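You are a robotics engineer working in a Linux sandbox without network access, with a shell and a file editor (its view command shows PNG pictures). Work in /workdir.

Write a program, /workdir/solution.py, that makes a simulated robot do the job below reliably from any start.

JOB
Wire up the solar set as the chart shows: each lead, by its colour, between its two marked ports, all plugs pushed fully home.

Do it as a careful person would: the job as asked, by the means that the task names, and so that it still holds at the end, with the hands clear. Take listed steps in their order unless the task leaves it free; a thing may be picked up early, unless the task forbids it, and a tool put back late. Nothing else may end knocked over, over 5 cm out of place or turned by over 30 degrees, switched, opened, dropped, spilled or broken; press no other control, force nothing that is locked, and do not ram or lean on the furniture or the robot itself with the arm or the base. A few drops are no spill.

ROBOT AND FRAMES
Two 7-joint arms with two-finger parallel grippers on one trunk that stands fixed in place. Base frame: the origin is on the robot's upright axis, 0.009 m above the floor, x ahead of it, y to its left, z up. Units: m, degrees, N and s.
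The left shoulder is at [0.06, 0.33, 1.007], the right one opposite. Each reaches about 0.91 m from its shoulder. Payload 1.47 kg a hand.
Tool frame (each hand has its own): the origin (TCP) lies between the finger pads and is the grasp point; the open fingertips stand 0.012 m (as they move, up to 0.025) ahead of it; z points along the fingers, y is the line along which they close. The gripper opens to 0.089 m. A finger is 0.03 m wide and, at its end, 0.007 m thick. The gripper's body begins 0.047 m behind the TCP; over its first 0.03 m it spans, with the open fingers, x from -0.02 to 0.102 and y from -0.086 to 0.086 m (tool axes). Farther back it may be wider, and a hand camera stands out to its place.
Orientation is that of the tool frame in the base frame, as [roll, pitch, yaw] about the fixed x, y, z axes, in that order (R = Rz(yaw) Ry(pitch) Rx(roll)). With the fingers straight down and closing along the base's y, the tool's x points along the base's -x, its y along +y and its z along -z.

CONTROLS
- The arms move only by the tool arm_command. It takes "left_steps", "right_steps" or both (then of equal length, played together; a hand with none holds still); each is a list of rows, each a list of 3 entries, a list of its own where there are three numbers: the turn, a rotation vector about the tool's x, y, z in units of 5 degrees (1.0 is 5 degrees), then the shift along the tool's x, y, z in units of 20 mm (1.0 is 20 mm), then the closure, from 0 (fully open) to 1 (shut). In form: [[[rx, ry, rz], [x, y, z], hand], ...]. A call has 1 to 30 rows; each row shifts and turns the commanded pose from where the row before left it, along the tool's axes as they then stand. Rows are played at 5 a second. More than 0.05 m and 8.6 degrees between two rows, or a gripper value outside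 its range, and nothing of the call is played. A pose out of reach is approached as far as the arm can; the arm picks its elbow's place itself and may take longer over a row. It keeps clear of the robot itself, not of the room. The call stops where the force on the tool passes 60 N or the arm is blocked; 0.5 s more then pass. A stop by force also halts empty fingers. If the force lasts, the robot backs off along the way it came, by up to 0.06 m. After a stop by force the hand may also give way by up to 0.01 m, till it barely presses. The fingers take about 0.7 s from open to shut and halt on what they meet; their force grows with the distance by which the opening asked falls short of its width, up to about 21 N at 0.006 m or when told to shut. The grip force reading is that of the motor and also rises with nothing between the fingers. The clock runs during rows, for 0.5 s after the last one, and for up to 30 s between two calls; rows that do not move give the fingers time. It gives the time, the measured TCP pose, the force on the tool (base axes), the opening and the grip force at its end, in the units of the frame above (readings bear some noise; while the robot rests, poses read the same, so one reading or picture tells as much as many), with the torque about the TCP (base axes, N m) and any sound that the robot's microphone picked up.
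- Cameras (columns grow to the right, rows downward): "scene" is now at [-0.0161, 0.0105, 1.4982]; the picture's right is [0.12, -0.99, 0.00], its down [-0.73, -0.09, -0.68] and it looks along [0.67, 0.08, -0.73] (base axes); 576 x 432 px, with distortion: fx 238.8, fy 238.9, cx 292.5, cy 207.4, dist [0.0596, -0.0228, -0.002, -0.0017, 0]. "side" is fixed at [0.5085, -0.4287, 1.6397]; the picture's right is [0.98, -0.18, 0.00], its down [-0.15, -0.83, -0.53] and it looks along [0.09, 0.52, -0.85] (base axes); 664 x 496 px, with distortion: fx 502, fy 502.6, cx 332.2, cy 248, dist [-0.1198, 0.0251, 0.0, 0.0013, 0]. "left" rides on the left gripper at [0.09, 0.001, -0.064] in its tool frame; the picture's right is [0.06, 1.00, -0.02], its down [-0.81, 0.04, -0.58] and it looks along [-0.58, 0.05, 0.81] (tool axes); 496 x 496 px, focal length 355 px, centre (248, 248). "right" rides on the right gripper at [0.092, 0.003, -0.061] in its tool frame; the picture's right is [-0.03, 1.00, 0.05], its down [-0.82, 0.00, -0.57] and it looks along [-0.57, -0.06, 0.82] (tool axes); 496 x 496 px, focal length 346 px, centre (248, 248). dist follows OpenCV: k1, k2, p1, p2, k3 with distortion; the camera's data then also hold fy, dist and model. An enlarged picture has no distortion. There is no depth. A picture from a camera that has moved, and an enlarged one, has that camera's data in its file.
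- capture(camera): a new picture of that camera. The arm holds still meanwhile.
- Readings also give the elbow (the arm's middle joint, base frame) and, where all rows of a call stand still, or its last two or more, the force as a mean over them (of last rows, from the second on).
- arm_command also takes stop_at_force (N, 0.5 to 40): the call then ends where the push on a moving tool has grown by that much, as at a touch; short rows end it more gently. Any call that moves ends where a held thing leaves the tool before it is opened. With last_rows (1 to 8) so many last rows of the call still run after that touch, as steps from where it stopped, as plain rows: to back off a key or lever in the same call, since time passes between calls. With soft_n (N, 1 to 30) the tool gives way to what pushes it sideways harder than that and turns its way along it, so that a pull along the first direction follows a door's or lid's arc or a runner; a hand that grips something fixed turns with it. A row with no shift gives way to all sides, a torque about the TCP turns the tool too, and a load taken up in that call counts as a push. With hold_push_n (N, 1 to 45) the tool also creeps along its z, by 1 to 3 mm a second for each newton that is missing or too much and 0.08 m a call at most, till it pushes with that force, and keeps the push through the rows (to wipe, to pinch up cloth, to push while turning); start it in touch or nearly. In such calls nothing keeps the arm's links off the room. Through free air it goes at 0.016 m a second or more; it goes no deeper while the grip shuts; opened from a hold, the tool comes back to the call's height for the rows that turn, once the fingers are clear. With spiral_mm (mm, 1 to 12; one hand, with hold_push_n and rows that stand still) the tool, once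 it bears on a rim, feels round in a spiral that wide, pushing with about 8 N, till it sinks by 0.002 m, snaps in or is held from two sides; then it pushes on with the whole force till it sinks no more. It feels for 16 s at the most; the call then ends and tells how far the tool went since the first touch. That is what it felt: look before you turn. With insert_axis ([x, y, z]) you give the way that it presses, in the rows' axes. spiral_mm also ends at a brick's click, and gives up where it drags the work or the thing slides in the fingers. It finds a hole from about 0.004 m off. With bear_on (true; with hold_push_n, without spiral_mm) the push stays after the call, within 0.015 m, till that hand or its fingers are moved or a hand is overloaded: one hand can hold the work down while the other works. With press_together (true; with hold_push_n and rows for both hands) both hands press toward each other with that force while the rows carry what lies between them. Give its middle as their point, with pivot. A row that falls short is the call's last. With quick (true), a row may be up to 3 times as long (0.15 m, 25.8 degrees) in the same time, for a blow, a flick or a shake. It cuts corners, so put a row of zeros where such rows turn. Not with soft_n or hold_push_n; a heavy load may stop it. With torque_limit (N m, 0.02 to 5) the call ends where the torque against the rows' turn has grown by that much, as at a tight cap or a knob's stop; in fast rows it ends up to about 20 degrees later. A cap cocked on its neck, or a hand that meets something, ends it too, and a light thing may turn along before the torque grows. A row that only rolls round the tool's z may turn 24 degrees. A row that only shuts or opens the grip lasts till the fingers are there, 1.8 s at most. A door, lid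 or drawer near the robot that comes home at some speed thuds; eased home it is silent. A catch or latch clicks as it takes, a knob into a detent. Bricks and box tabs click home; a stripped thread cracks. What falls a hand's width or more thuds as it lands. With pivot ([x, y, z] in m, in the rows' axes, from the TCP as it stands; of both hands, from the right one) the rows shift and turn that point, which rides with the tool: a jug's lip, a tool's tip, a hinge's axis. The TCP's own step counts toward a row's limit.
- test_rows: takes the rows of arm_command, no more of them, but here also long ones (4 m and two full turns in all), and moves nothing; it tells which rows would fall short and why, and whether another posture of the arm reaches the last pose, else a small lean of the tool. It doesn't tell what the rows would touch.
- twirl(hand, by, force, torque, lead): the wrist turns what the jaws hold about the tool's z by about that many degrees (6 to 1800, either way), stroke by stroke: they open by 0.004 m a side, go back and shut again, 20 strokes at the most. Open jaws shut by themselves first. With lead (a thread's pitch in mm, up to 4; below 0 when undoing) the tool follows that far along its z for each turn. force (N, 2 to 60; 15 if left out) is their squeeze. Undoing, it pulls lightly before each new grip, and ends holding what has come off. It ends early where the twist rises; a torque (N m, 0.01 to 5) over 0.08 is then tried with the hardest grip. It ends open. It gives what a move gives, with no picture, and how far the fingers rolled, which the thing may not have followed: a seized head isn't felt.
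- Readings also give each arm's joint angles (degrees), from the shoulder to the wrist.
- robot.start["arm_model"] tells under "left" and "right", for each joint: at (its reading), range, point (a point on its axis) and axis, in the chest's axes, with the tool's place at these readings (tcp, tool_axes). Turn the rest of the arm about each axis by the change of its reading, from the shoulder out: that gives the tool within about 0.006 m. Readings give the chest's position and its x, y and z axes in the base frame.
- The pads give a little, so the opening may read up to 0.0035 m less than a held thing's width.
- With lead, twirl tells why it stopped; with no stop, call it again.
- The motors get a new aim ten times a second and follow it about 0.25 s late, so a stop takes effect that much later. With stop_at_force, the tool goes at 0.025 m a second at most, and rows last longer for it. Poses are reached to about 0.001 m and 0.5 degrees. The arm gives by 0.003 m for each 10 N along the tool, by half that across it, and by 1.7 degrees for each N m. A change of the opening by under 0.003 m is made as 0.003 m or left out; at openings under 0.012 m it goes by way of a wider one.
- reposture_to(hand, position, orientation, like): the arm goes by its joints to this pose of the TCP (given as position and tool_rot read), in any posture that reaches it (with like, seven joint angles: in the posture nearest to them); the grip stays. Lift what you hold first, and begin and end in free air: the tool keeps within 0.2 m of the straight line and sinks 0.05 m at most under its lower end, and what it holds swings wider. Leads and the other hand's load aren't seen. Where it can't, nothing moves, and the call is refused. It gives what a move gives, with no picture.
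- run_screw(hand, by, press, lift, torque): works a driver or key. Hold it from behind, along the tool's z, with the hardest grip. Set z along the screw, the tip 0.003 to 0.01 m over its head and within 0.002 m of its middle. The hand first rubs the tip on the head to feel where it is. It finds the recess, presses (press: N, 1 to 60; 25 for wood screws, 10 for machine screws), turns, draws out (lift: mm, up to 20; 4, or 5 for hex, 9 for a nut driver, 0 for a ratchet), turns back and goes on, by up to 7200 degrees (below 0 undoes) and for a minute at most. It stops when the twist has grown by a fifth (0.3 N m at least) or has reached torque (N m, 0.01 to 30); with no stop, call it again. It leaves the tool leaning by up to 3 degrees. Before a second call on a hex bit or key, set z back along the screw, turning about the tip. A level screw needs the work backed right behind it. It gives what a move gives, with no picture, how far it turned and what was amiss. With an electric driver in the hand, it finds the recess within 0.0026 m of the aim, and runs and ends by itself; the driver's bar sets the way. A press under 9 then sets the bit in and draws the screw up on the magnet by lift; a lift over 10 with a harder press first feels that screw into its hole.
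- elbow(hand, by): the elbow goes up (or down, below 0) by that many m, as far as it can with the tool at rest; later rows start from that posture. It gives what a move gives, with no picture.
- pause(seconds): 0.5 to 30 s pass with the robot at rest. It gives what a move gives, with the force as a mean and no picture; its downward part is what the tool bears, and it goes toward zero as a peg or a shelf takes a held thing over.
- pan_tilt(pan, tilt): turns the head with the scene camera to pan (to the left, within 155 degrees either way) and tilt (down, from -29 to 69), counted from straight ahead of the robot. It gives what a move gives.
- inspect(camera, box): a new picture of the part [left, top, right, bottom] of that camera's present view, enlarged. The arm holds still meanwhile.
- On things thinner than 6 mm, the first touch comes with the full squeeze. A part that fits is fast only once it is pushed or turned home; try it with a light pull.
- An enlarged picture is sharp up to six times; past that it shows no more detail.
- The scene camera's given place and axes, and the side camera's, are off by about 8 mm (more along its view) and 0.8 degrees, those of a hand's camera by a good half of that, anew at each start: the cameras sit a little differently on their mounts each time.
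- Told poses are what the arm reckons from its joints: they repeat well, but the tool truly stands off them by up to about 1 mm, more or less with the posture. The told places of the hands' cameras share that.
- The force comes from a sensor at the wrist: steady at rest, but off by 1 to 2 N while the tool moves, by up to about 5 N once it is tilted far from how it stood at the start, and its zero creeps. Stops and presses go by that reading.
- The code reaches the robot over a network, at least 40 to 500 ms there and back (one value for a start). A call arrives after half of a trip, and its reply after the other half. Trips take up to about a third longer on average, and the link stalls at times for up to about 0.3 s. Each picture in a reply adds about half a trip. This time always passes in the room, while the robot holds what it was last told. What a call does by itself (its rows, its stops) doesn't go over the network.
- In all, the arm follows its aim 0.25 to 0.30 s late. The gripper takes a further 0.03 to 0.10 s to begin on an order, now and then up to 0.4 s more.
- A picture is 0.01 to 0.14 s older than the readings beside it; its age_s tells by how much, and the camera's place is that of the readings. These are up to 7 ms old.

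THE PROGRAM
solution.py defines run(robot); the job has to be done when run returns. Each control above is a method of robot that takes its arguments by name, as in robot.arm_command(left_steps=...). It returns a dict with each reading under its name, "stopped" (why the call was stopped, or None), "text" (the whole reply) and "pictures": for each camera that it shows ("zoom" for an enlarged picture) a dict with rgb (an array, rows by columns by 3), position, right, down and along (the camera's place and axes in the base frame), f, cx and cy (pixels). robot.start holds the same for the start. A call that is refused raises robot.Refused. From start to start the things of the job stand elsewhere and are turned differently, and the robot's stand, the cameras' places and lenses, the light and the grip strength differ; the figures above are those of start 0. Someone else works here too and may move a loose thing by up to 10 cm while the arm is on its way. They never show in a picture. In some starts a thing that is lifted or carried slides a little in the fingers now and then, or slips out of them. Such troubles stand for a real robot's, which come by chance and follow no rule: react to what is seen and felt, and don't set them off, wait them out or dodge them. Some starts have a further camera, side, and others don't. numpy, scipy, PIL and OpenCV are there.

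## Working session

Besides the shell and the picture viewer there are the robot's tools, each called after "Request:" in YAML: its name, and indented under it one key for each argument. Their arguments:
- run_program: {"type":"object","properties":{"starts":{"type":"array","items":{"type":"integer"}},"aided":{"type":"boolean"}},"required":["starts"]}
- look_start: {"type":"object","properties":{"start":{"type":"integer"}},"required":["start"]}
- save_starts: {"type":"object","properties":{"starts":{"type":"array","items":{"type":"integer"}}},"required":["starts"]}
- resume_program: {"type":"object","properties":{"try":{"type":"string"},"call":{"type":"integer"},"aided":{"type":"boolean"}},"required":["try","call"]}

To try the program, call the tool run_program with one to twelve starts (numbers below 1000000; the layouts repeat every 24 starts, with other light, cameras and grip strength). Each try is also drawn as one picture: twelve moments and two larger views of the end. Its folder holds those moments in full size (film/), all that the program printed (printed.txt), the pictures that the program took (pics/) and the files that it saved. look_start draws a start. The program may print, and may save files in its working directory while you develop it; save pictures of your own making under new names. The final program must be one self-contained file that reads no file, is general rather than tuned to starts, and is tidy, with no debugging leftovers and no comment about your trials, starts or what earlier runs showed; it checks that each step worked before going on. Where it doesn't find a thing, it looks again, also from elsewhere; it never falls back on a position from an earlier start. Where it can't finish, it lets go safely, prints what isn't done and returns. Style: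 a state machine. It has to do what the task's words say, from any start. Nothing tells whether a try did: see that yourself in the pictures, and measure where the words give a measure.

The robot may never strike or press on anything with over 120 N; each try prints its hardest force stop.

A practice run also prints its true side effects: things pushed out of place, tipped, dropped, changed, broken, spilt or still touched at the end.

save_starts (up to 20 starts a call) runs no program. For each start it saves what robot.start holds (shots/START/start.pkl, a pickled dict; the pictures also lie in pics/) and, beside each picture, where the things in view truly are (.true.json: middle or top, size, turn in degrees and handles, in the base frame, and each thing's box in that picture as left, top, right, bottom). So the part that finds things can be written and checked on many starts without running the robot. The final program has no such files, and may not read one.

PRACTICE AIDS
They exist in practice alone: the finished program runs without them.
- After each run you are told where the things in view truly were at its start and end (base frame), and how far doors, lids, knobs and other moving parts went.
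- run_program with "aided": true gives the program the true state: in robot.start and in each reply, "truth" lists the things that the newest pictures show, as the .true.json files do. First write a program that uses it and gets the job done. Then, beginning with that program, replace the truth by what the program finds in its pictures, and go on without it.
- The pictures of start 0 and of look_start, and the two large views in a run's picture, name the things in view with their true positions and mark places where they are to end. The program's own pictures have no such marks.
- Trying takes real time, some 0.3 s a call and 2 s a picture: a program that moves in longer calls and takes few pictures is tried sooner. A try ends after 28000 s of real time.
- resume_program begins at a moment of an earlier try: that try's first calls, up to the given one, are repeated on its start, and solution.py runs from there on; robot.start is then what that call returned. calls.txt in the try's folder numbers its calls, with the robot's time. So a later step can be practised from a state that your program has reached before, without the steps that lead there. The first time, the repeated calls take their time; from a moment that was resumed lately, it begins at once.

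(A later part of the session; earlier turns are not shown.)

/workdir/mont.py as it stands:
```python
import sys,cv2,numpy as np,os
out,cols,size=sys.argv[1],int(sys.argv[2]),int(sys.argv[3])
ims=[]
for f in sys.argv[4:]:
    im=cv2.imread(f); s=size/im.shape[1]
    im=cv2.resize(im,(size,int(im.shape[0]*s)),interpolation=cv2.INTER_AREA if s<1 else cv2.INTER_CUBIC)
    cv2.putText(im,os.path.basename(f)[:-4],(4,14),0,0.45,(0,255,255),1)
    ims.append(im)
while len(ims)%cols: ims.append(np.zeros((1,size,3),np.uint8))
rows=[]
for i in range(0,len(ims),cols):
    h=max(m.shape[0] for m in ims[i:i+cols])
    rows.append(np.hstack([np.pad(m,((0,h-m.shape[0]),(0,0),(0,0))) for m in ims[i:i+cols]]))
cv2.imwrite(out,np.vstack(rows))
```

Request:
run_program:
  starts: [54,62,67,68,69,70,71,75]

```text
start 54: the program ran to its end; ended at 1238 s after 958 calls; force stops 0; side effects: none; picture: runs/037_start54/film.png
truly, at the start (base frame, m): yellow lead middle [0.66, 0.318, 0.745]; yellow plug middle [0.651, 0.463, 0.748], turned 2.0 degrees; yellow plug middle [0.665, 0.173, 0.748], turned 177.0 degrees; red lead middle [0.641, 0.177, 0.745]; red plug middle [0.626, 0.322, 0.748], turned 7.0 degrees; red plug middle [0.652, 0.032, 0.748], turned -177.0 degrees; blue lead middle [0.53, 0.027, 0.744]; blue plug middle [0.571, 0.308, 0.748], turned -10.0 degrees; blue plug middle [0.556, -0.244, 0.748], turned -142.0 degrees; green lead middle [0.607, -0.14, 0.745]; green plug middle [0.619, 0.06, 0.748], turned -7.0 degrees; green plug middle [0.581, -0.338, 0.748], turned 163.0 degrees; black lead middle [0.635, -0.244, 0.745]; black plug middle [0.648, -0.105, 0.746], turned -20.0 degrees; black plug middle [0.69, -0.378, 0.747], turned -155.0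 degrees
truly, at the end (base frame, m): yellow lead middle [0.62, 0.337, 0.772]; yellow plug middle [0.691, 0.407, 0.78], turned -88.0 degrees; yellow plug middle [0.695, 0.266, 0.78], turned -88.0 degrees; red lead middle [0.621, 0.164, 0.771]; red plug middle [0.697, 0.208, 0.78], turned -89.0 degrees; red plug middle [0.701, 0.113, 0.781], turned -89.0 degrees; blue lead middle [0.612, -0.139, 0.754]; blue plug middle [0.702, 0.063, 0.78], turned -90.0 degrees; blue plug middle [0.715, -0.347, 0.78], turned -88.0 degrees; green lead middle [0.624, -0.12, 0.761]; green plug middle [0.704, 0.012, 0.78], turned -88.0 degrees; green plug middle [0.711, -0.237, 0.781], turned -88.0 degrees; black lead middle [0.625, -0.09, 0.772]; black plug middle [0.705, -0.038, 0.78], turned -89.0 degrees; black plug middle [0.702, -0.138, 0.784], turned -88.0 degrees

start 62: the program ran to its end; ended at 1517 s after 1101 calls; force stops 0; side effects: none; picture: runs/037_start62/film.png
truly, at the start (base frame, m): yellow lead middle [0.512, 0.447, 0.741]; yellow plug middle [0.434, 0.57, 0.744], turned 29.0 degrees; yellow plug middle [0.581, 0.322, 0.744], turned -171.0 degrees; red lead middle [0.595, 0.422, 0.741]; red plug middle [0.567, 0.565, 0.744], turned 11.0 degrees; red plug middle [0.622, 0.279, 0.744], turned -170.0 degrees; blue lead middle [0.618, 0.195, 0.741]; blue plug middle [0.596, 0.48, 0.745], turned 3.0 degrees; blue plug middle [0.642, -0.089, 0.744], turned -175.0 degrees; green lead middle [0.634, 0.002, 0.743]; green plug middle [0.597, 0.178, 0.745], turned 49.0 degrees; green plug middle [0.592, -0.189, 0.744], turned 171.0 degrees; black lead middle [0.667, 0.06, 0.741]; black plug middle [0.639, 0.208, 0.743], turned 13.0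 degrees; black plug middle [0.708, -0.081, 0.742], turned -159.0 degrees
truly, at the end (base frame, m): yellow lead middle [0.559, 0.488, 0.768]; yellow plug middle [0.62, 0.568, 0.777], turned -81.0 degrees; yellow plug middle [0.641, 0.43, 0.777], turned -82.0 degrees; red lead middle [0.58, 0.309, 0.765]; red plug middle [0.65, 0.371, 0.777], turned -81.0 degrees; red plug middle [0.664, 0.278, 0.776], turned -81.0 degrees; blue lead middle [0.601, 0.013, 0.754]; blue plug middle [0.671, 0.227, 0.778], turned -81.0 degrees; blue plug middle [0.734, -0.178, 0.777], turned -83.0 degrees; green lead middle [0.619, 0.046, 0.755]; green plug middle [0.68, 0.177, 0.777], turned -81.0 degrees; green plug middle [0.717, -0.069, 0.777], turned -81.0 degrees; black lead middle [0.616, 0.063, 0.769]; black plug middle [0.687, 0.127, 0.778], turned -82.0 degrees; black plug middle [0.701, 0.029, 0.777], turned -81.0 degrees

start 67: the program ran to its end; ended at 1185 s after 960 calls; force stops 0; side effects: none; picture: runs/037_start67/film.png
truly, at the start (base frame, m): yellow lead middle [0.268, 0.559, 0.749]; yellow plug middle [0.173, 0.665, 0.751], turned 51.0 degrees; yellow plug middle [0.32, 0.427, 0.751], turned -166.0 degrees; red lead middle [0.428, 0.522, 0.749]; red plug middle [0.32, 0.608, 0.751], turned 67.0 degrees; red plug middle [0.545, 0.44, 0.751], turned -131.0 degrees; blue lead middle [0.494, 0.255, 0.748]; blue plug middle [0.322, 0.48, 0.751], turned 28.0 degrees; blue plug middle [0.673, 0.035, 0.751], turned -135.0 degrees; green lead middle [0.656, 0.181, 0.748]; green plug middle [0.514, 0.323, 0.751], turned 45.0 degrees; green plug middle [0.798, 0.039, 0.751], turned -135.0 degrees; black lead middle [0.662, 0.196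, 0.75]; black plug middle [0.583, 0.321, 0.75], turned 24.0 degrees; black plug middle [0.774, 0.108, 0.75], turned -115.0 degrees
truly, at the end (base frame, m): yellow lead middle [0.315, 0.588, 0.776]; yellow plug middle [0.324, 0.688, 0.784], turned -48.0 degrees; yellow plug middle [0.417, 0.581, 0.784], turned -48.0 degrees; red lead middle [0.427, 0.456, 0.772]; red plug middle [0.455, 0.538, 0.784], turned -48.0 degrees; red plug middle [0.521, 0.467, 0.784], turned -48.0 degrees; blue lead middle [0.611, 0.211, 0.761]; blue plug middle [0.554, 0.43, 0.784], turned -48.0 degrees; blue plug middle [0.826, 0.123, 0.784], turned -48.0 degrees; green lead middle [0.609, 0.241, 0.765]; green plug middle [0.587, 0.392, 0.784], turned -47.0 degrees; green plug middle [0.753, 0.205, 0.784], turned -48.0 degrees; black lead middle [0.598, 0.26, 0.775]; black plug middle [0.62, 0.356, 0.784], turned -49.0 degrees; black plug middle [0.685, 0.279, 0.784], turned -47.0 degrees

start 68: the program ran to its end; ended at 2165 s after 1672 calls; force stops 0; side effects: none; picture: runs/037_start68/film.png
truly, at the start (base frame, m): yellow lead middle [0.577, 0.388, 0.747]; yellow plug middle [0.589, 0.532, 0.75], turned -3.0 degrees; yellow plug middle [0.566, 0.255, 0.75], turned -168.0 degrees; red lead middle [0.618, 0.423, 0.744]; red plug middle [0.656, 0.556, 0.747], turned -16.0 degrees; red plug middle [0.645, 0.287, 0.747], turned -158.0 degrees; blue lead middle [0.621, 0.06, 0.744]; blue plug middle [0.61, 0.34, 0.747], turned 15.0 degrees; blue plug middle [0.703, -0.206, 0.747], turned -150.0 degrees; green lead middle [0.57, -0.02, 0.744]; green plug middle [0.575, 0.175, 0.747], turned -34.0 degrees; green plug middle [0.573, -0.219,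 0.747], turned 168.0 degrees; black lead middle [0.681, 0.006, 0.745]; black plug middle [0.634, 0.142, 0.746], turned 52.0 degrees; black plug middle [0.721, -0.137, 0.746], turned -165.0 degrees
truly, at the end (base frame, m): yellow lead middle [0.624, 0.468, 0.76]; yellow plug middle [0.683, 0.54, 0.781], turned -85.0 degrees; yellow plug middle [0.694, 0.4, 0.781], turned -86.0 degrees; red lead middle [0.625, 0.289, 0.768]; red plug middle [0.699, 0.34, 0.781], turned -85.0 degrees; red plug middle [0.705, 0.249, 0.78], turned -87.0 degrees; blue lead middle [0.623, -0.022, 0.757]; blue plug middle [0.71, 0.196, 0.781], turned -83.0 degrees; blue plug middle [0.742, -0.213, 0.781], turned -86.0 degrees; green lead middle [0.638, 0.008, 0.765]; green plug middle [0.714, 0.145, 0.781], turned -85.0 degrees; green plug middle [0.734, -0.103, 0.781], turned -86.0 degrees; black lead middle [0.612, 0.035, 0.755]; black plug middle [0.569, 0.16, 0.747], turned 24.0 degrees; black plug middle [0.722, -0.004, 0.782], turned -85.0 degrees
Not done: the black lead is not home in HOUSE BATTERY USB.

start 69: the program ran to its end; ended at 1295 s after 1106 calls; force stops 1, the hardest at 60 N; side effects: none; picture: runs/037_start69/film.png
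truly, at the start (base frame, m): yellow lead middle [0.701, 0.134, 0.746]; yellow plug middle [0.702, 0.275, 0.748], turned 2.0 degrees; yellow plug middle [0.652, 0.01, 0.749], turned 150.0 degrees; red lead middle [0.697, 0.208, 0.748]; red plug middle [0.686, 0.343, 0.748], turned 37.0 degrees; red plug middle [0.641, 0.078, 0.748], turned 140.0 degrees; blue lead middle [0.586, 0.056, 0.746]; blue plug middle [0.566, 0.341, 0.748], turned 4.0 degrees; blue plug middle [0.613, -0.227, 0.748], turned -174.0 degrees; green lead middle [0.586, -0.091, 0.746]; green plug middle [0.593, 0.106, 0.749], turned 5.0 degrees; green plug middle [0.584, -0.287, 0.748], turned -170.0 degrees; black lead middle [0.661, -0.23, 0.745]; black plug middle [0.637, -0.085, 0.747], turned 28.0 degrees; black plug middle [0.666, -0.374, 0.747], turned 156.0 degrees
truly, at the end (base frame, m): yellow lead middle [0.643, 0.314, 0.771]; yellow plug middle [0.717, 0.377, 0.78], turned -93.0 degrees; yellow plug middle [0.708, 0.235, 0.78], turned -93.0 degrees; red lead middle [0.629, 0.141, 0.769]; red plug middle [0.705, 0.18, 0.78], turned -95.0 degrees; red plug middle [0.703, 0.08, 0.78], turned -93.0 degrees; blue lead middle [0.588, -0.168, 0.758]; blue plug middle [0.7, 0.031, 0.78], turned -93.0 degrees; blue plug middle [0.679, -0.377, 0.78], turned -94.0 degrees; green lead middle [0.608, -0.135, 0.76]; green plug middle [0.698, -0.017, 0.78], turned -92.0 degrees; green plug middle [0.685, -0.267, 0.78], turned -94.0 degrees; black lead middle [0.612, -0.116, 0.768]; black plug middle [0.695, -0.066, 0.78], turned -92.0 degrees; black plug middle [0.684, -0.167, 0.783], turned -94.0 degrees

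start 70: the program ran to its end; ended at 1251 s after 972 calls; force stops 0; side effects: none; picture: runs/037_start70/film.png
truly, at the start (base frame, m): yellow lead middle [0.609, -0.17, 0.736]; yellow plug middle [0.724, -0.11, 0.739], turned -49.0 degrees; yellow plug middle [0.555, -0.287, 0.739], turned 175.0 degrees; red lead middle [0.644, -0.228, 0.737]; red plug middle [0.757, -0.184, 0.739], turned -71.0 degrees; red plug middle [0.577, -0.343, 0.739], turned 159.0 degrees; blue lead middle [0.422, -0.339, 0.736]; blue plug middle [0.596, -0.112, 0.739], turned -38.0 degrees; blue plug middle [0.235, -0.555, 0.739], turned 140.0 degrees; green lead middle [0.368, -0.552, 0.737]; green plug middle [0.459, -0.382, 0.739], turned 2.0 degrees; green plug middle [0.223, -0.684, 0.739], turned 105.0 degrees; black lead middle [0.38, -0.573, 0.736]; black plug middle [0.437, -0.443, 0.737], turned -24.0 degrees; black plug middle [0.329, -0.689, 0.737], turned 125.0 degrees
truly, at the end (base frame, m): yellow lead middle [0.679, -0.136, 0.76]; yellow plug middle [0.777, -0.13, 0.773], turned -129.0 degrees; yellow plug middle [0.689, -0.239, 0.773], turned -129.0 degrees; red lead middle [0.575, -0.262, 0.768]; red plug middle [0.652, -0.286, 0.773], turned -128.0 degrees; red plug middle [0.594, -0.358, 0.773], turned -129.0 degrees; blue lead middle [0.353, -0.494, 0.748]; blue plug middle [0.561, -0.398, 0.773], turned -129.0 degrees; blue plug middle [0.304, -0.718, 0.773], turned -129.0 degrees; green lead middle [0.384, -0.487, 0.753]; green plug middle [0.529, -0.438, 0.773], turned -128.0 degrees; green plug middle [0.373, -0.632, 0.773], turned -129.0 degrees; black lead middle [0.398, -0.482, 0.756]; black plug middle [0.496, -0.479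, 0.773], turned -127.0 degrees; black plug middle [0.436, -0.555, 0.771], turned -129.0 degrees

start 71: the program ran to its end; ended at 1630 s after 1019 calls; force stops 0; side effects: none; picture: runs/037_start71/film.png
truly, at the start (base frame, m): yellow lead middle [0.69, 0.187, 0.737]; yellow plug middle [0.774, 0.305, 0.74], turned -33.0 degrees; yellow plug middle [0.594, 0.078, 0.74], turned 139.0 degrees; red lead middle [0.653, 0.103, 0.737]; red plug middle [0.731, 0.226, 0.74], turned -32.0 degrees; red plug middle [0.575, -0.021, 0.74], turned 148.0 degrees; blue lead middle [0.585, -0.144, 0.737]; blue plug middle [0.7, 0.089, 0.74], turned 27.0 degrees; blue plug middle [0.436, -0.362, 0.74], turned -174.0 degrees; green lead middle [0.55, -0.269, 0.738]; green plug middle [0.569, -0.075, 0.74], turned -13.0 degrees; green plug middle [0.525, -0.465, 0.74], turned 176.0 degrees; black lead middle [0.602, -0.308, 0.737]; black plug middle [0.64, -0.163, 0.739], turned -22.0 degrees; black plug middle [0.554, -0.449, 0.739], turned 157.0 degrees
truly, at the end (base frame, m): yellow lead middle [0.672, 0.193, 0.766]; yellow plug middle [0.76, 0.241, 0.773], turned -103.0 degrees; yellow plug middle [0.726, 0.105, 0.774], turned -104.0 degrees; red lead middle [0.629, 0.03, 0.764]; red plug middle [0.712, 0.048, 0.773], turned -104.0 degrees; red plug middle [0.691, -0.043, 0.774], turned -104.0 degrees; blue lead middle [0.551, -0.254, 0.748]; blue plug middle [0.679, -0.093, 0.773], turned -103.0 degrees; blue plug middle [0.582, -0.492, 0.774], turned -105.0 degrees; green lead middle [0.557, -0.247, 0.762]; green plug middle [0.667, -0.143, 0.773], turned -103.0 degrees; green plug middle [0.608, -0.385, 0.773], turned -104.0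 degrees; black lead middle [0.564, -0.229, 0.76]; black plug middle [0.654, -0.193, 0.773], turned -104.0 degrees; black plug middle [0.63, -0.288, 0.773], turned -103.0 degrees

start 75: the program ran to its end; ended at 1778 s after 1312 calls; force stops 0; side effects: none; picture: runs/037_start75/film.png
truly, at the start (base frame, m): yellow lead middle [0.66, -0.149, 0.753]; yellow plug middle [0.754, -0.043, 0.756], turned -43.0 degrees; yellow plug middle [0.58, -0.259, 0.756], turned 114.0 degrees; red lead middle [0.676, -0.161, 0.753]; red plug middle [0.769, -0.067, 0.756], turned -61.0 degrees; red plug middle [0.65, -0.296, 0.756], turned 179.0 degrees; blue lead middle [0.452, -0.344, 0.751]; blue plug middle [0.59, -0.159, 0.756], turned -97.0 degrees; blue plug middle [0.287, -0.533, 0.756], turned 111.0 degrees; green lead middle [0.394, -0.524, 0.752]; green plug middle [0.531, -0.382, 0.756], turned -35.0 degrees; green plug middle [0.237, -0.644, 0.756], turned 127.0 degrees; black lead middle [0.403, -0.559, 0.752]; black plug middle [0.524, -0.473, 0.754], turned -61.0 degrees; black plug middle [0.322, -0.678, 0.754], turned 160.0 degrees; red thumb nut middle [0.157, -0.972, 0.759], turned 11.0 degrees
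truly, at the end (base frame, m): yellow lead middle [0.729, -0.115, 0.776]; yellow plug middle [0.831, -0.1, 0.789], turned -127.0 degrees; yellow plug middle [0.745, -0.211, 0.791], turned -128.0 degrees; red lead middle [0.613, -0.256, 0.775]; red plug middle [0.708, -0.259, 0.789], turned -126.0 degrees; red plug middle [0.652, -0.332, 0.789], turned -128.0 degrees; blue lead middle [0.414, -0.474, 0.765]; blue plug middle [0.621, -0.373, 0.789], turned -128.0 degrees; blue plug middle [0.37, -0.698, 0.789], turned -128.0 degrees; green lead middle [0.446, -0.461, 0.77]; green plug middle [0.589, -0.414, 0.789], turned -127.0 degrees; green plug middle [0.437, -0.611, 0.789], turned -128.0 degrees; black lead middle [0.461, -0.448, 0.779]; black plug middle [0.558, -0.455, 0.789], turned -128.0 degrees; black plug middle [0.497, -0.531, 0.79], turned -128.0 degrees
```

```bash
cd /workdir && python3 tale.py 037 2>&1 | tail -20; grep -n "limit\|MSG" runs/037_start69/log.txt | cut -c1-330 | head; grep "gap WEA" runs/037_*/log.txt | cut -c1-120
```

```text
54: 0dout.P 1dsol.yel 2Tusb 3Trad 4Tlam 5dfan2.P 6Tlan 7Tfan2 8Tfan {m} rim {m} rim PRESS 9Tsol 10Tout 11Tcha!down 12Tcha!down 13dcha.red 14Tcha 15Tbat
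62: 0dlam.P 1drad.bla 2dout.yel!down 3dout.yel 4dsol.P 5Trad 6Tusb!room 7Tbat 8Tusb!room 9Tcha 10Tusb 11Tout 12Tlan 13Tsol 14Tlam!room 15dlam.gre 16Tlam 17Tfan2 18Tfan!room 19dfan.P^ 20Tfan!room 21dfan.P^!along 22dfan.blu 23Tfan rim {m} PRESS
67: 0dbat.P 1Tcha 2Tsol 3Tusb 4Tout 5Tbat!room 6Trad!room 7dbat.red 8Tbat 9Trad!room 10drad.gre 11Trad!room 12drad.gre 13Trad!room 14drad.P 15Trad 16Tlam 17Tlan 18dfan2.blu 19Tfan 20Tfan2
68: 0drad.bla 1Tusb!sit 2Tsol rim PRESS PRESS 3Tout 4dbat.red 5dbat.red 6Tcha 7Tbat!room 8Trad 9Tbat!room 10Tusb!room 11dusb.bla 12Tusb!sit 13Tusb!sit 14Tbat!room 15Tusb!sit 16Tusb!sit 17dbat.P 18Tbat!room 19dbat.red 20Tbat 21dusb.P 22Tusb!width 23Tusb!sit 24Tusb!sit 25Tusb!sit 26Tlan 27Tlam 28Tfan!down 29Tfan2 30Tfan!room 31dfan.P^ 32Tfan 33dusb.blu!along 34dusb.P 35Tusb!sit 36Tusb!width 37Tusb!width 38Tusb!sit 39dusb.P 40Tusb!width 41Tusb!width
69: 0dbat.P 1dsol.yel 2dusb.bla 3drad.bla 4Tsol 5Tcha 6Tout 7Trad 8Tusb 9Tlan 10Tbat!room 11Tlam!room 12dbat.P^ {m}!along 13dlam.P^ 14Tbat 15Tlam!room 16dlam.gre 17Tlam!room 18dlam.gre 19Tlam!room 20dlam.P^ 21Tlam 22Tfan2!room 23dfan2.blu 24Tfan2 25Tfan
70: 0dlan.P 1dbat.red 2drad!lost 3drad!lost 4drad!lost 5drad!lost 6drad!lost 7Tout 8Tcha 9Tbat 10Tsol!room 11dsol.yel 12Tsol 13Tusb!room 14dusb.bla 15Tusb!room 16dusb.P^ 17Tusb 18Trad 19Tlam 20Tlan 21Tfan2 22Tfan
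71: 0drad.P 1dout.yel 2dfan.P 3Tusb 4Trad 5Tlan 6Tlam 7dfan2.blu 8Tcha!room 9Tbat 10Tout 11Tsol!room 12Tcha!room 13dcha.P^ 14Tsol 15dfan.blu 16Tcha!room 17Tfan 18Tcha!room 19Tfan2 20Tcha!room 21dcha.red 22Tcha
75: 0Tusb 1Trad!room 2Tcha 3Trad!room 4Tbat 5Trad!room 6Tout 7dfan.P 8dsol.yel 9dsol.P 10dsol.yel 11dsol.P^ 12Trad!room 13dsol.yel 14Trad!room 15drad.P^ 16Trad 17Tlam 18Tlan 19Tfan2 20Tfan!room 21dfan.P 22Tfan!room 23dfan.P 24Tfan!down 25Tfan 26dsol.yel 27dsol.P 28dsol.yel 29dsol.yel 30dsol.yel 31dsol.P 32Tsol
198:[683] MSG left ['stopped in row 1 (left hand): the force on the tool passed its limit at 60 N (the readings are from after the stop); the commanded pose is now the measured one'] [0.5638 0.2887 0.7721] [ 1.1 -0.7  0.6] 0.0132
199:[683] STOP {} [0.5638 0.2887 0.7721] [ 1.1 -0.7  0.6] stopped in row 1 (left hand): the force on the tool passed its limit a
runs/037_start54/log.txt:[346] gap WEATHER RADIO POWER True 142.0 0.1202 True
runs/037_start54/log.txt:[1209] gap WEATHER RADIO POWER True 142.0 -0.1084 False
runs/037_start62/log.txt:[417] gap WEATHER RADIO POWER True 140.0 0.2892 True
runs/037_start62/log.txt:[1475] gap WEATHER RADIO POWER True 140.0 0.2873 False
runs/037_start67/log.txt:[758] gap WEATHER RADIO POWER True 141.0 0.2243 True
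runs/037_start67/log.txt:[1166] gap WEATHER RADIO POWER True 140.0 0.0936 False
runs/037_start68/log.txt:[688] gap WEATHER RADIO POWER True 140.0 -0.1974 True
runs/037_start68/log.txt:[2124] gap WEATHER RADIO POWER True 141.0 0.0846 False
runs/037_start69/log.txt:[511] gap WEATHER RADIO POWER True 141.0 0.2831 True
runs/037_start69/log.txt:[1270] gap WEATHER RADIO POWER True 139.0 -0.2962 False
runs/037_start70/log.txt:[840] gap WEATHER RADIO POWER True 137.0 -0.5998 True
runs/037_start70/log.txt:[1218] gap WEATHER RADIO POWER True 139.0 0.1072 False
runs/037_start71/log.txt:[469] gap WEATHER RADIO POWER True 141.0 0.281 True
runs/037_start71/log.txt:[1587] gap WEATHER RADIO POWER True 140.0 -0.0974 False
runs/037_start75/log.txt:[864] gap WEATHER RADIO POWER True 141.0 0.2771 True
runs/037_start75/log.txt:[1746] gap WEATHER RADIO POWER True 140.0 -0.1115 False
```

```bash
cd /workdir && awk '/take_plug \(.HOUSE BATTERY USB/{p=1} />> recover|>> survey/{p=0} p' runs/037_start68/log.txt | cut -c1-140 | head -120; sed -n 188,204p runs/037_start69/log.txt | cut -c1-200
```

```text
[174] >> take_plug ('HOUSE BATTERY USB', 'right')
[192] touch -2.6282 0.74 [-1.9 -0.8 -0.3] True
[195] hold -0.15 0.0183 1.8 10
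[200] hold -0.15 0.0183 1.8 10
[204] hold 0.9 0.018 2.25 10
[204] width 0.018 0.0162 0.0266 0.9998 [-1.9 -0.8 -0.8] 1.2799 4.0 False
[204] SETBACK the black plug does not sit well in the fingers
[707] >> take_plug ('HOUSE BATTERY USB', 'right')
[717] crowd 82.0
[717] SETBACK no room
[761] >> take_plug ('HOUSE BATTERY USB', 'right')
[779] touch -0.3061 0.7407 [-1.5 -0.7 -0.3] True
[782] hold -0.6 0.0183 2.065 10
[787] hold 0.75 0.018 2.5137 10
[792] hold -0.15 0.0183 1.7645 10
[792] width 0.0183 0.0164 0.0269 0.9364 [-1.6 -0.9 -0.9] 1.2983 9.0 False
[792] SETBACK the black plug does not sit well in the fingers
[805] >> take_plug ('HOUSE BATTERY USB', 'left')
[824] touch -0.0061 0.741 [-0.6 -0.2  0.5] True
[827] hold -1.05 0.0183 5.5163 10
[832] hold 0.9 0.0183 3.864 12
[836] hold -0.3 0.0183 5.6649 10
[836] width 0.0183 0.0165 0.0271 0.7762 [-0.8 -0.1  0. ] 1.4432 13.0 False
[836] SETBACK the black plug does not sit well in the fingers
[864] >> take_plug ('HOUSE BATTERY USB', 'left')
[883] touch -0.0936 0.7409 [-0.4  0.   0.5] True
[886] hold -0.9 0.0183 5.2036 10
[890] hold 0.9 0.0183 3.7095 10
[896] hold -0.3 0.0183 5.6558 10
[896] width 0.0183 0.0164 0.0272 0.7723 [-0.6 -0.2 -0.4] 1.4787 14.0 False
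[896] SETBACK the black plug does not sit well in the fingers
[909] >> take_plug ('HOUSE BATTERY USB', 'right')
[929] touch -0.2815 0.7407 [-1.5 -1.1 -0.2] True
[932] hold -0.3 0.0183 2.25 10
[937] hold -0.75 0.0183 4.8 12
[942] hold 0.6 0.018 2.4 10
[942] width 0.018 0.0164 0.0269 0.9235 [-1.8 -0.7 -0.6] 1.37 10.0 False
[942] SETBACK the black plug does not sit well in the fingers
[1157] >> take_plug ('HOUSE BATTERY USB', 'right')
[1177] touch -0.2 0.7408 [-1.8 -0.4  0.4] True
[1180] hold -1.2 0.0183 4.7664 12
[1185] hold 2.7 0.018 3.5611 12
[1188] bad width 0.0188
[1188] SETBACK the fingers are not shut on the black plug alone
[1201] >> take_plug ('HOUSE BATTERY USB', 'left')
[1219] touch -0.0 0.741 [-0.2 -0.2  0.8] True
[1223] hold -0.45 0.0183 5.4 10
[1227] hold 0.45 0.0183 3.45 10
[1232] hold 0.45 0.0183 3.45 10
[1232] width 0.0183 0.0164 0.0271 0.9648 [-0.7 -0.4 -0.1] 1.6134 14.0 False
[1232] SETBACK the black plug does not sit well in the fingers
[1245] >> take_plug ('HOUSE BATTERY USB', 'right')
[1266] touch -0.4123 0.7406 [-1.7 -0.8  0.6] True
[1269] hold -0.15 0.0183 1.95 10
[1274] hold 0.0 0.018 1.8 10
[1279] hold 0.3 0.018 2.1 10
[1279] width 0.018 0.0164 0.0269 0.9416 [-1.8 -0.7 -0.1] 1.1277 7.0 False
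[1279] SETBACK the black plug does not sit well in the fingers
[1292] >> take_plug ('HOUSE BATTERY USB', 'left')
[1311] touch -0.3 0.7407 [ 0.  -0.3  0.3] True
[1314] hold -0.6 0.0183 5.1 10
[1319] hold 0.6 0.018 3.45 10
[1324] hold 0.15 0.0183 3.15 10
[1324] width 0.0183 0.0164 0.027 0.9578 [-0.5 -0.6  0. ] 1.6289 15.0 False
[1324] SETBACK the black plug does not sit well in the fingers
[1786] >> take_plug ('HOUSE BATTERY USB', 'right')
[1806] touch -0.1 0.7409 [-1.8 -0.8  0.4] True
[1809] hold -0.9 0.0183 4.2811 10
[1814] hold -0.45 0.0183 2.3308 10
[1818] hold -0.75 0.0183 4.8815 10
[1818] width 0.0183 0.0163 0.0269 0.8689 [-1.8 -0.6 -0.3] 1.724 14.0 False
[1818] SETBACK the black plug does not sit well in the fingers
[1831] >> take_plug ('HOUSE BATTERY USB', 'left')
[1850] touch -0.2123 0.7408 [ 0.2 -0.2  0. ] True
[1852] bad width 0.02
[1852] SETBACK the fingers are not shut on the black plug alone
[1865] >> take_plug ('HOUSE BATTERY USB', 'left')
[1884] touch -0.1123 0.7409 [-0.5 -0.4  0.1] True
[1886] bad width 0.0197
[1886] SETBACK the fingers are not shut on the black plug alone
[1900] >> take_plug ('HOUSE BATTERY USB', 'right')
[1919] touch -0.1876 0.7408 [-2.2 -0.7  0.2] True
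[1922] hold -0.3 0.0183 1.985 10
[1927] hold -0.75 0.0183 4.6844 10
[1932] hold 0.9 0.018 2.25 10
[1932] width 0.018 0.0164 0.0269 0.9183 [-1.9 -0.4 -0.1] 1.6032 11.0 False
[1932] SETBACK the black plug does not sit well in the fingers
[1983] >> take_plug ('HOUSE BATTERY USB', 'right')
[2002] touch -0.3 0.7407 [-1.9 -0.7 -0.2] True
[2004] bad width 0.0191
[2004] SETBACK the fingers are not shut on the black plug alone
[2017] >> take_plug ('HOUSE BATTERY USB', 'left')
[2036] touch -0.3 0.7407 [-0.1 -0.4  0.3] True
[2038] bad width 0.0209
[2038] SETBACK the fingers are not shut on the black plug alone
[651] >> take_plug ('HOUSE BATTERY LAMP', 'right')
[658] crowd 70.0
[658] SETBACK no room
[658] >> survey 
[665] pic 31
[665] >> choose 
[665] choose [('red', 'BATTERY', 'l', 'red', 4.9), ('red', 'BATTERY', 'l', 'red', 5.0), ('red', 'BATTERY', 'l', 'P', 4.0), ('red', 'BATTERY', 'l', 'blu', 8.7), ('red', 'BATTERY', 'l', 'blu', 9.0), ('r
[665] >> drag_lead ('CHARGE CONTROLLER BATTERY', 'left')
[673] drag red True True [0.2814 0.1601 0.006 ] [0.2814 0.1369 0.006 ] turn 0 skew 0 tilt 0 crowd 142
[681] touch 3.3581 0.7456 [ 0.  -0.6  0.6] True
[683] MSG left ['stopped in row 1 (left hand): the force on the tool passed its limit at 60 N (the readings are from after the stop); the commanded pose is now the measured one'] [0.5638 0.2887 0.7721
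[683] STOP {} [0.5638 0.2887 0.7721] [ 1.1 -0.7  0.6] stopped in row 1 (left hand): the force on the tool passed its limit a
[683] drag width 0.0132 [ 1.1 -0.7  0.6]
[684] STOP {'stop_at_force': 7} [0.5635 0.2904 0.7733] [-0.1  1.7 -2.7] stopped in row 1 (left hand): the force on the tool changed by as much
[686] SETBACK the red lead did not come along
[686] >> recover 
[687] STOP {'stop_at_force': 5} [0.5822 0.3066 0.7721] [-0.7  1.  -1.7] stopped in row 1 (left hand): the force on the tool changed by as much
```

```bash
cd /workdir && cat src/40_leads.py
```

```text
# ---------------------------------------------------------------- finding the leads

HUES = {'red': (-45, 24), 'yellow': (24, 85), 'green': (85, 182), 'blue': (182, 275)}
BODY_LENGTH = 26 * MM
CORD_WIDTH = 4 * MM
CORD_STEP = 5 * MM      # between the points of a traced cord
# Usual width and height of the body, and length of the metal tip, of each kind of plug.
PLUG_SIZES = {'round': (12.5 * MM, 11.5 * MM, 8.7 * MM), 'usb_a': (16.3 * MM, 9.0 * MM, 8.5 * MM),
              'usb_c': (13.2 * MM, 9.0 * MM, 6.5 * MM)}


def plug_kind(colour, width):
    if colour != 'black':
        return 'round'
    return 'usb_a' if width > 14.7 * MM else 'usb_c'


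@dataclass(eq=False)
class Plug:
    colour: str
    middle: np.ndarray      # of its body
    heading: float          # in which its tip points
    score: float = 0.0
    width: float = 0.0
    length: float = BODY_LENGTH

    def point(self, along, left=0.0):
        return (self.middle + np.multiply.outer(along, ahead(self.heading))
                + np.multiply.outer(left, leftward(self.heading)))


def lead_layers(image, ground, step, black_expected):
    """For each colour of lead, how surely (0 to 1) each pixel shows it against the ground.

    What is dark beside another lead counts as its shadow, unless the black lead is expected there."""
    hue, saturation = hue_and_saturation(image, ground)
    brightness = ((image + 2) / (ground + 2)).max(-1)
    within = {colour: (hue - low) % 360 < high - low for colour, (low, high) in HUES.items()}
    chroma = saturation * brightness - np.where(within['blue'], 0.22, 0.1)      # shadows and gloss are bluish
    vivid = np.clip((saturation - 0.2) / 0.2, 0, 1) * np.clip(chroma / 0.08, 0, 1)
    layers = {colour: vivid * within[colour] for colour in HUES}
    plain = (vivid < 0.5) & ~grown(opened(vivid > 0.8, MM / step), 3.5 * MM / step)     # clear of the other leads
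    grey = image.mean(-1) + 2
    sharp = grey < 0.62 * cv2.dilate(np.minimum(grey, ground.mean(-1) * 1.2), disc(MM / step + 2))
    dark = (brightness < 0.4 + 0.12 * step / MM) | closed(sharp, 1.5 * MM / step) & (brightness < 0.54)
    core = opened(dark & plain | (brightness < 0.42) & (vivid < 0.3) & black_expected, MM / step)
    rim = ndimage.binary_propagation(core, mask=core | sharp & (brightness < 0.62) & plain)
    glossy = opened(closed(rim, 9 * MM / step) & (grey < 0.82 * ground.mean(-1)) & (vivid < 0.5), 4.5 * MM / step)
    matt = np.clip((0.68 - brightness) / 0.16, 0, 1) * (1 - vivid) * (grown(core, 4 * MM / step) | rim)
    black = np.maximum(matt, glossy | ndimage.binary_fill_holes(matt > 0.5) & closed(matt > 0.5, 3 * MM / step) & (matt < 0.5))
    parts, count = ndimage.label(grown(black > 0.5, 6 * MM / step))
    areas = ndimage.sum(black, parts, range(count + 1)) * (step / MM) ** 2
    layers['black'] = black * (areas > (100 if black_expected else 220))[parts]
    cover = np.max(list(layers.values()), 0)        # a plug goes on under a cord that lies on it
    return {colour: np.maximum(layer, cover * closed(layer > 0.5, 3 * MM / step)).astype(np.float32)
            for colour, layer in layers.items()}


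def other_colours(colour):
    return [other for other in COLOURS if other != colour]


def grid(alongs, lefts):
    return np.stack(np.meshgrid(alongs, lefts), -1).reshape(-1, 2) * MM


def falling_edge(profile, places):
    """Where a profile falls most steeply."""
    fall = -np.gradient(profile)
    near = (np.abs(places - places[fall.argmax()]) < 1.0 * MM) & (fall >= 0.5 * fall.max())
    return float(np.average(places[near], weights=fall[near])) if fall.max() > 0 else float(places.mean())


def held_shoulder(view, colour, width, guess, heading):
    """The middle of the body's front of a plug between the fingers, and by how many degrees it sits askew."""
    sheet = Sheet(guess + UP * 2 * MM, ahead(heading), leftward(heading), 30 * MM, 32 * MM, 0.15 * MM)
    light = np.log(cv2.GaussianBlur(sheet.draw([view])[0], (0, 0), 2) + 5)
    if colour == 'black':
        ink = -light.mean(-1)
    else:
        ink = light @ np.cos(np.radians(np.mean(HUES[colour]) - np.array([0, 120, 240])))
    fall = -np.array(np.gradient(ink)[::-1])
    fall /= np.sqrt(np.hypot(*fall) + 1e-3)
    corner, flat = 2.2 * MM, width / 2 - 2.2 * MM
    outline = [(0, left) for left in np.linspace(-flat, flat, 9)]
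    outline += [(side * angle, side * flat) for side in (1, -1) for angle in (20, 40, 60, 80)]
    fits = []
    for skew in range(-24, 25, 2):
        score = 0
        for angle, left in outline:
            outward = ahead(skew + angle)[:2]
            cell = np.int32(np.round(((leftward(skew) * left - ahead(skew) * corner)[:2] + outward * corner) / sheet.step))
            score = score + np.roll(np.tensordot(outward, fall, 1), -cell, (1, 0))
        fits.append((*peaks(score, 9, -np.inf, 1)[0], skew))
    _, col, row, skew = max(fits)
    return at_height(sheet.point(col, row), guess[2]), skew


class TopView:
    """The table redrawn from above at the height of the plugs' middles, with the leads marked."""

    def __init__(self, sheet, views, bare, sought):
        self.sheet, self.eye = sheet, views[0].origin
        image, seen = sheet.draw(views)
        self.image = cv2.GaussianBlur(image, (0, 0), 0.7)
        self.visible = seen & bare
        layers = lead_layers(self.image, self.ground(), sheet.step, sought == 'black')
        self.layers = {colour: layer * self.visible for colour, layer in layers.items()}
        self.hanging = np.zeros(sheet.shape, np.float32)     # where a cord is known to be off the table

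    def ground(self):
        """The colour that each pixel would have without the leads."""
        usual = np.median(self.image[self.visible] if self.visible.any() else self.image[0], 0)
        skip = max(int(3 * MM / self.sheet.step), 1)
        coarse = np.where(self.visible[..., None], self.image, usual)[::skip, ::skip]
        coarse = cv2.copyMakeBorder(np.uint8(coarse), 12, 12, 12, 12, cv2.BORDER_REFLECT)
        return cv2.resize(cv2.medianBlur(coarse, 23)[12:-12, 12:-12].astype(np.float32), self.sheet.shape[::-1])

    def smear(self, point, direction, height):
        """How much wider a thing of this height looks in that direction, seen at a slant."""
        sight = point - self.eye
        return 0.7 * height * np.abs(direction @ sight / sight[2])

    def plugs(self, colour):
        """The loose plugs of one colour, the surest first."""
        layer, step = self.layers[colour], self.sheet.step
        solid = cv2.GaussianBlur(layer, (0, 0), 4.5 * MM / step)
        found = [self.plug_at(colour, self.sheet.point(col, row))
                 for _, col, row in peaks(solid, int(12 * MM / step), 0.55, 12)]
        plugs = []
        for plug in sorted(found, key=lambda plug: -plug.score):
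            if plug.score > 0.62 and all(level_distance(plug.middle, other.middle) > 0.012 for other in plugs):
                plugs.append(self.sharpened(plug))
        return plugs

    def plug_at(self, colour, point):
        """The best fit near a point of a plug's outline: a body, bare around, with a boot behind."""
        plug = Plug(colour, point, 0.0)
        spare = 1.5 if colour == 'black' else 0
        for turns, shifts in ((np.arange(0, 360, 15), grid(range(-8, 9, 2), (-2, 0, 2))),
                              (np.arange(-12, 13, 3), grid((-1, 0, 1), (-1, 0, 1)))):
            middle, heading, plug.score = plug.middle, plug.heading, -9
            for angle in heading + turns:
                frame = np.array([ahead(angle), leftward(angle)])
                long, wide = self.smear(point, frame, 10) / 2
                parts = [(1.0, grid(np.linspace(-10 - long, 10 + long, 6), (-4 - wide, 0, 4 + wide))),
                         (-0.5, grid(range(-10, 11, 4), (-9 - wide - spare, 9 + wide + spare))),
                         (-0.4, grid((16.5 + long, 19 + long, 24 + long), (-4, 0, 4))),
                         (-0.2, grid((-17 - long, -21 - long), (-6.5 - wide, 6.5 + wide))),
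                         (0.35, grid((-16 - long, -19 - long, -22, -25, -28), (0,)))]
                middles = middle + shifts @ frame
                scores = sum(weight * self.sheet.read(self.layers[colour], middles[:, None] + spots @ frame).mean(1)
                             for weight, spots in parts) - 0.35
                if scores.max() > plug.score:
                    plug.middle, plug.heading, plug.score = middles[scores.argmax()], wrap(angle), float(scores.max())
        return plug

    def ink(self, colour):
        return -np.log(self.image.mean(-1) + 5) if colour == 'black' else self.layers[colour]

    def body_end(self, plug, way, least, most):
        """How far ahead of (way 1) or behind (way -1) the plug's middle its body ends."""
        along, ink = np.arange(least, most, 0.2 * MM), self.ink(plug.colour)
        return falling_edge(sum(self.sheet.read(ink, plug.point(way * along, left * MM))
                                for left in (-4.8, -4, 4, 4.8)), along)

    def area(self, colours, point, heading, alongs, lefts):
        """How many square mm of a patch about a point, given in mm along and left of a heading, show these leads."""
        patch = point + grid(alongs, lefts) @ [ahead(heading), leftward(heading)]
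        shown = np.max([self.sheet.read(self.layers[colour], patch) for colour in colours], 0) > 0.6
        return float(shown.sum() * alongs.step * lefts.step)

    def sharpened(self, plug):
        """The plug with its pose and size taken from the four edges of its body."""
        ink = self.ink(plug.colour)
        across = np.arange(4, 13.5, 0.2) * MM
        stations = np.arange(-9, 10, 3) * MM
        sides = np.array([[side * falling_edge(self.sheet.read(ink, plug.point(station, side * across)), across)
                           for side in (1, -1)] for station in stations])
        centres = sides.mean(1)
        slope = np.median([(centres[j] - centres[i]) / (stations[j] - stations[i])
                           for i, j in itertools.combinations(range(len(stations)), 2) if j > i + 1])
        plug.middle = plug.point(0.0, np.median(centres - slope * stations))
        plug.heading += float(np.clip(np.degrees(slope), -10, 10))
        plug.width = np.median(sides[:, 0] - sides[:, 1]) - self.smear(plug.middle, leftward(plug.heading), 9 * MM)
        rear = self.body_end(plug, -1, 9 * MM, (21 if plug.colour == 'black' else 17.5) * MM)
        front = self.body_end(plug, 1, 22.5 * MM - rear, 31 * MM - rear)
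        plug.middle = plug.point((front - rear) / 2)
        plug.length = float(np.clip(front + rear - self.smear(plug.middle, ahead(plug.heading), 9 * MM), 0.024, 0.030))
        return plug

    def cord(self, colour, start=None):
        """Points along one lead from end to end; it begins near `start` if that is given."""
        parts, count = ndimage.label(opened(self.layers[colour] > 0.5, MM / self.sheet.step))
        in_the_open = opened(self.visible, 0.02 / self.sheet.step)      # not just a shadow between two devices
        areas = ndimage.sum(in_the_open, parts, range(count + 1)) * self.sheet.step ** 2
        points = self.sheet.points[(parts > 0) & (areas[parts] > 50 * MM ** 2)]
        if len(points) < 50:
            return np.zeros((0, 3))
        cells = np.unique(np.round(points / 0.008), axis=0, return_inverse=True)[1].ravel()
        points = np.stack([np.bincount(cells, column) / np.bincount(cells) for column in points.T], 1)
        gaps = np.linalg.norm(points[:, None] - points, axis=-1)
        pieces = csgraph.connected_components(gaps < 0.15, directed=False)[1]
        keep = pieces == np.bincount(pieces).argmax()
        points, gaps = points[keep], gaps[keep][:, keep]
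        ways, steps = csgraph.dijkstra(gaps * (1 + gaps / 0.04), directed=False, return_predecessors=True)
        first = ways.max(1).argmax() if start is None else np.linalg.norm(points - start, axis=1).argmin()
        path = [ways[first].argmax()]
        while path[-1] != first:
            path.append(steps[first, path[-1]])
        line = points[path[::-1]]
        run = np.append(0, np.cumsum(np.linalg.norm(np.diff(line, axis=0), axis=1)))
        even = np.stack([np.interp(np.arange(0, run[-1], CORD_STEP), run, column) for column in line.T], 1)
        return ndimage.gaussian_filter1d(even, 1.2, axis=0, mode='nearest')

    def hanging_cord(self, colour, sockets, plugs):
        """Points along a lead from the first of the sockets that it hangs from; redraws it where it truly is."""
        line = self.cord(colour, sockets[0])
        run = np.arange(len(line)) * CORD_STEP
        rise = np.interp(np.minimum(run, run[::-1]) if len(sockets) == 2 else run, (0, 0.05, 0.15), (0.032, 0.025, 0))
        line = line + (self.eye - line) * (rise / (self.eye[2] - line[:, 2]))[:, None]
        self.layers[colour] = np.max([self.sheet.stroke(np.vstack([sockets[0], line, *sockets[1:]]), 3 * MM)] + [
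            self.sheet.stroke(plug.point(np.array([-8 * MM, 8 * MM])), plug.width) for plug in plugs], 0)
        for point in line[rise > 5 * MM]:
            self.hanging = np.maximum(self.hanging, self.sheet.stroke([point, point], 0.04))
        return line
```

```bash
cd /workdir && cat seg.sh; ls runs/037_start68/pics | head -5; ls runs/037_start68/pics | wc -l; awk '$2>=186 && $2<=206' runs/037_start68/calls.txt | grep -i "inspect\|capture"; awk '$2>=770 && $2<=840' runs/037_start68/calls.txt | grep -i "inspect\|capture"
```

```text
# usage: sh seg.sh 017_start0 t0 t1 [width]
awk -F'[][]' -v a=$2 -v b=$3 '$2+0>=a && $2+0<=b' /workdir/runs/$1/log.txt | grep -v -e '>> [cnmsrp]' -e adjust | cut -c1-${4:-140}
000_left.json
000_left.png
000_right.json
000_right.png
000_scene.json
836
172 195.0 s inspect
177 199.8 s inspect
182 204.6 s inspect
622 782.5 s inspect
627 787.1 s inspect
632 791.7 s inspect
638 804.9 s capture
639 805.2 s inspect
640 805.4 s inspect
641 805.6 s inspect
642 805.8 s inspect
648 814.6 s inspect
657 827.0 s inspect
662 831.7 s inspect
667 836.2 s inspect
```

```bash
cd /workdir && ls runs/037_start68/pics | grep -E "^(16[0-9]|172|177|6[1-6][0-9])_.*png"; cd runs/037_start68/pics; python3 ../../../mont.py /tmp/m.png 3 480 $(ls 16[0-9]_*.png | tail -1) 172_*.png 61[0-9]_zoom.png 622_*.png 648_*.png 657_*.png
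```

```text
161_scene.png
162_zoom.png
163_zoom.png
164_zoom.png
165_zoom.png
611_zoom.png
614_scene.png
615_zoom.png
616_zoom.png
617_zoom.png
618_zoom.png
624_zoom.png
627_scene.png
628_zoom.png
629_zoom.png
630_zoom.png
631_zoom.png
636_zoom.png
651_scene.png
652_zoom.png
653_zoom.png
654_zoom.png
655_zoom.png
660_zoom.png
669_zoom.png[ WARN:0@0.018] global loadsave.cpp:275 findDecoder imread_('172_*.png'): can't open/read file: check file path/integrity
Traceback (most recent call last):
  File "/workdir/runs/037_start68/pics/../../../mont.py", line 5, in <module>
    im=cv2.imread(f); s=size/im.shape[1]
                             ^^^^^^^^
AttributeError: 'NoneType' object has no attribute 'shape'
```

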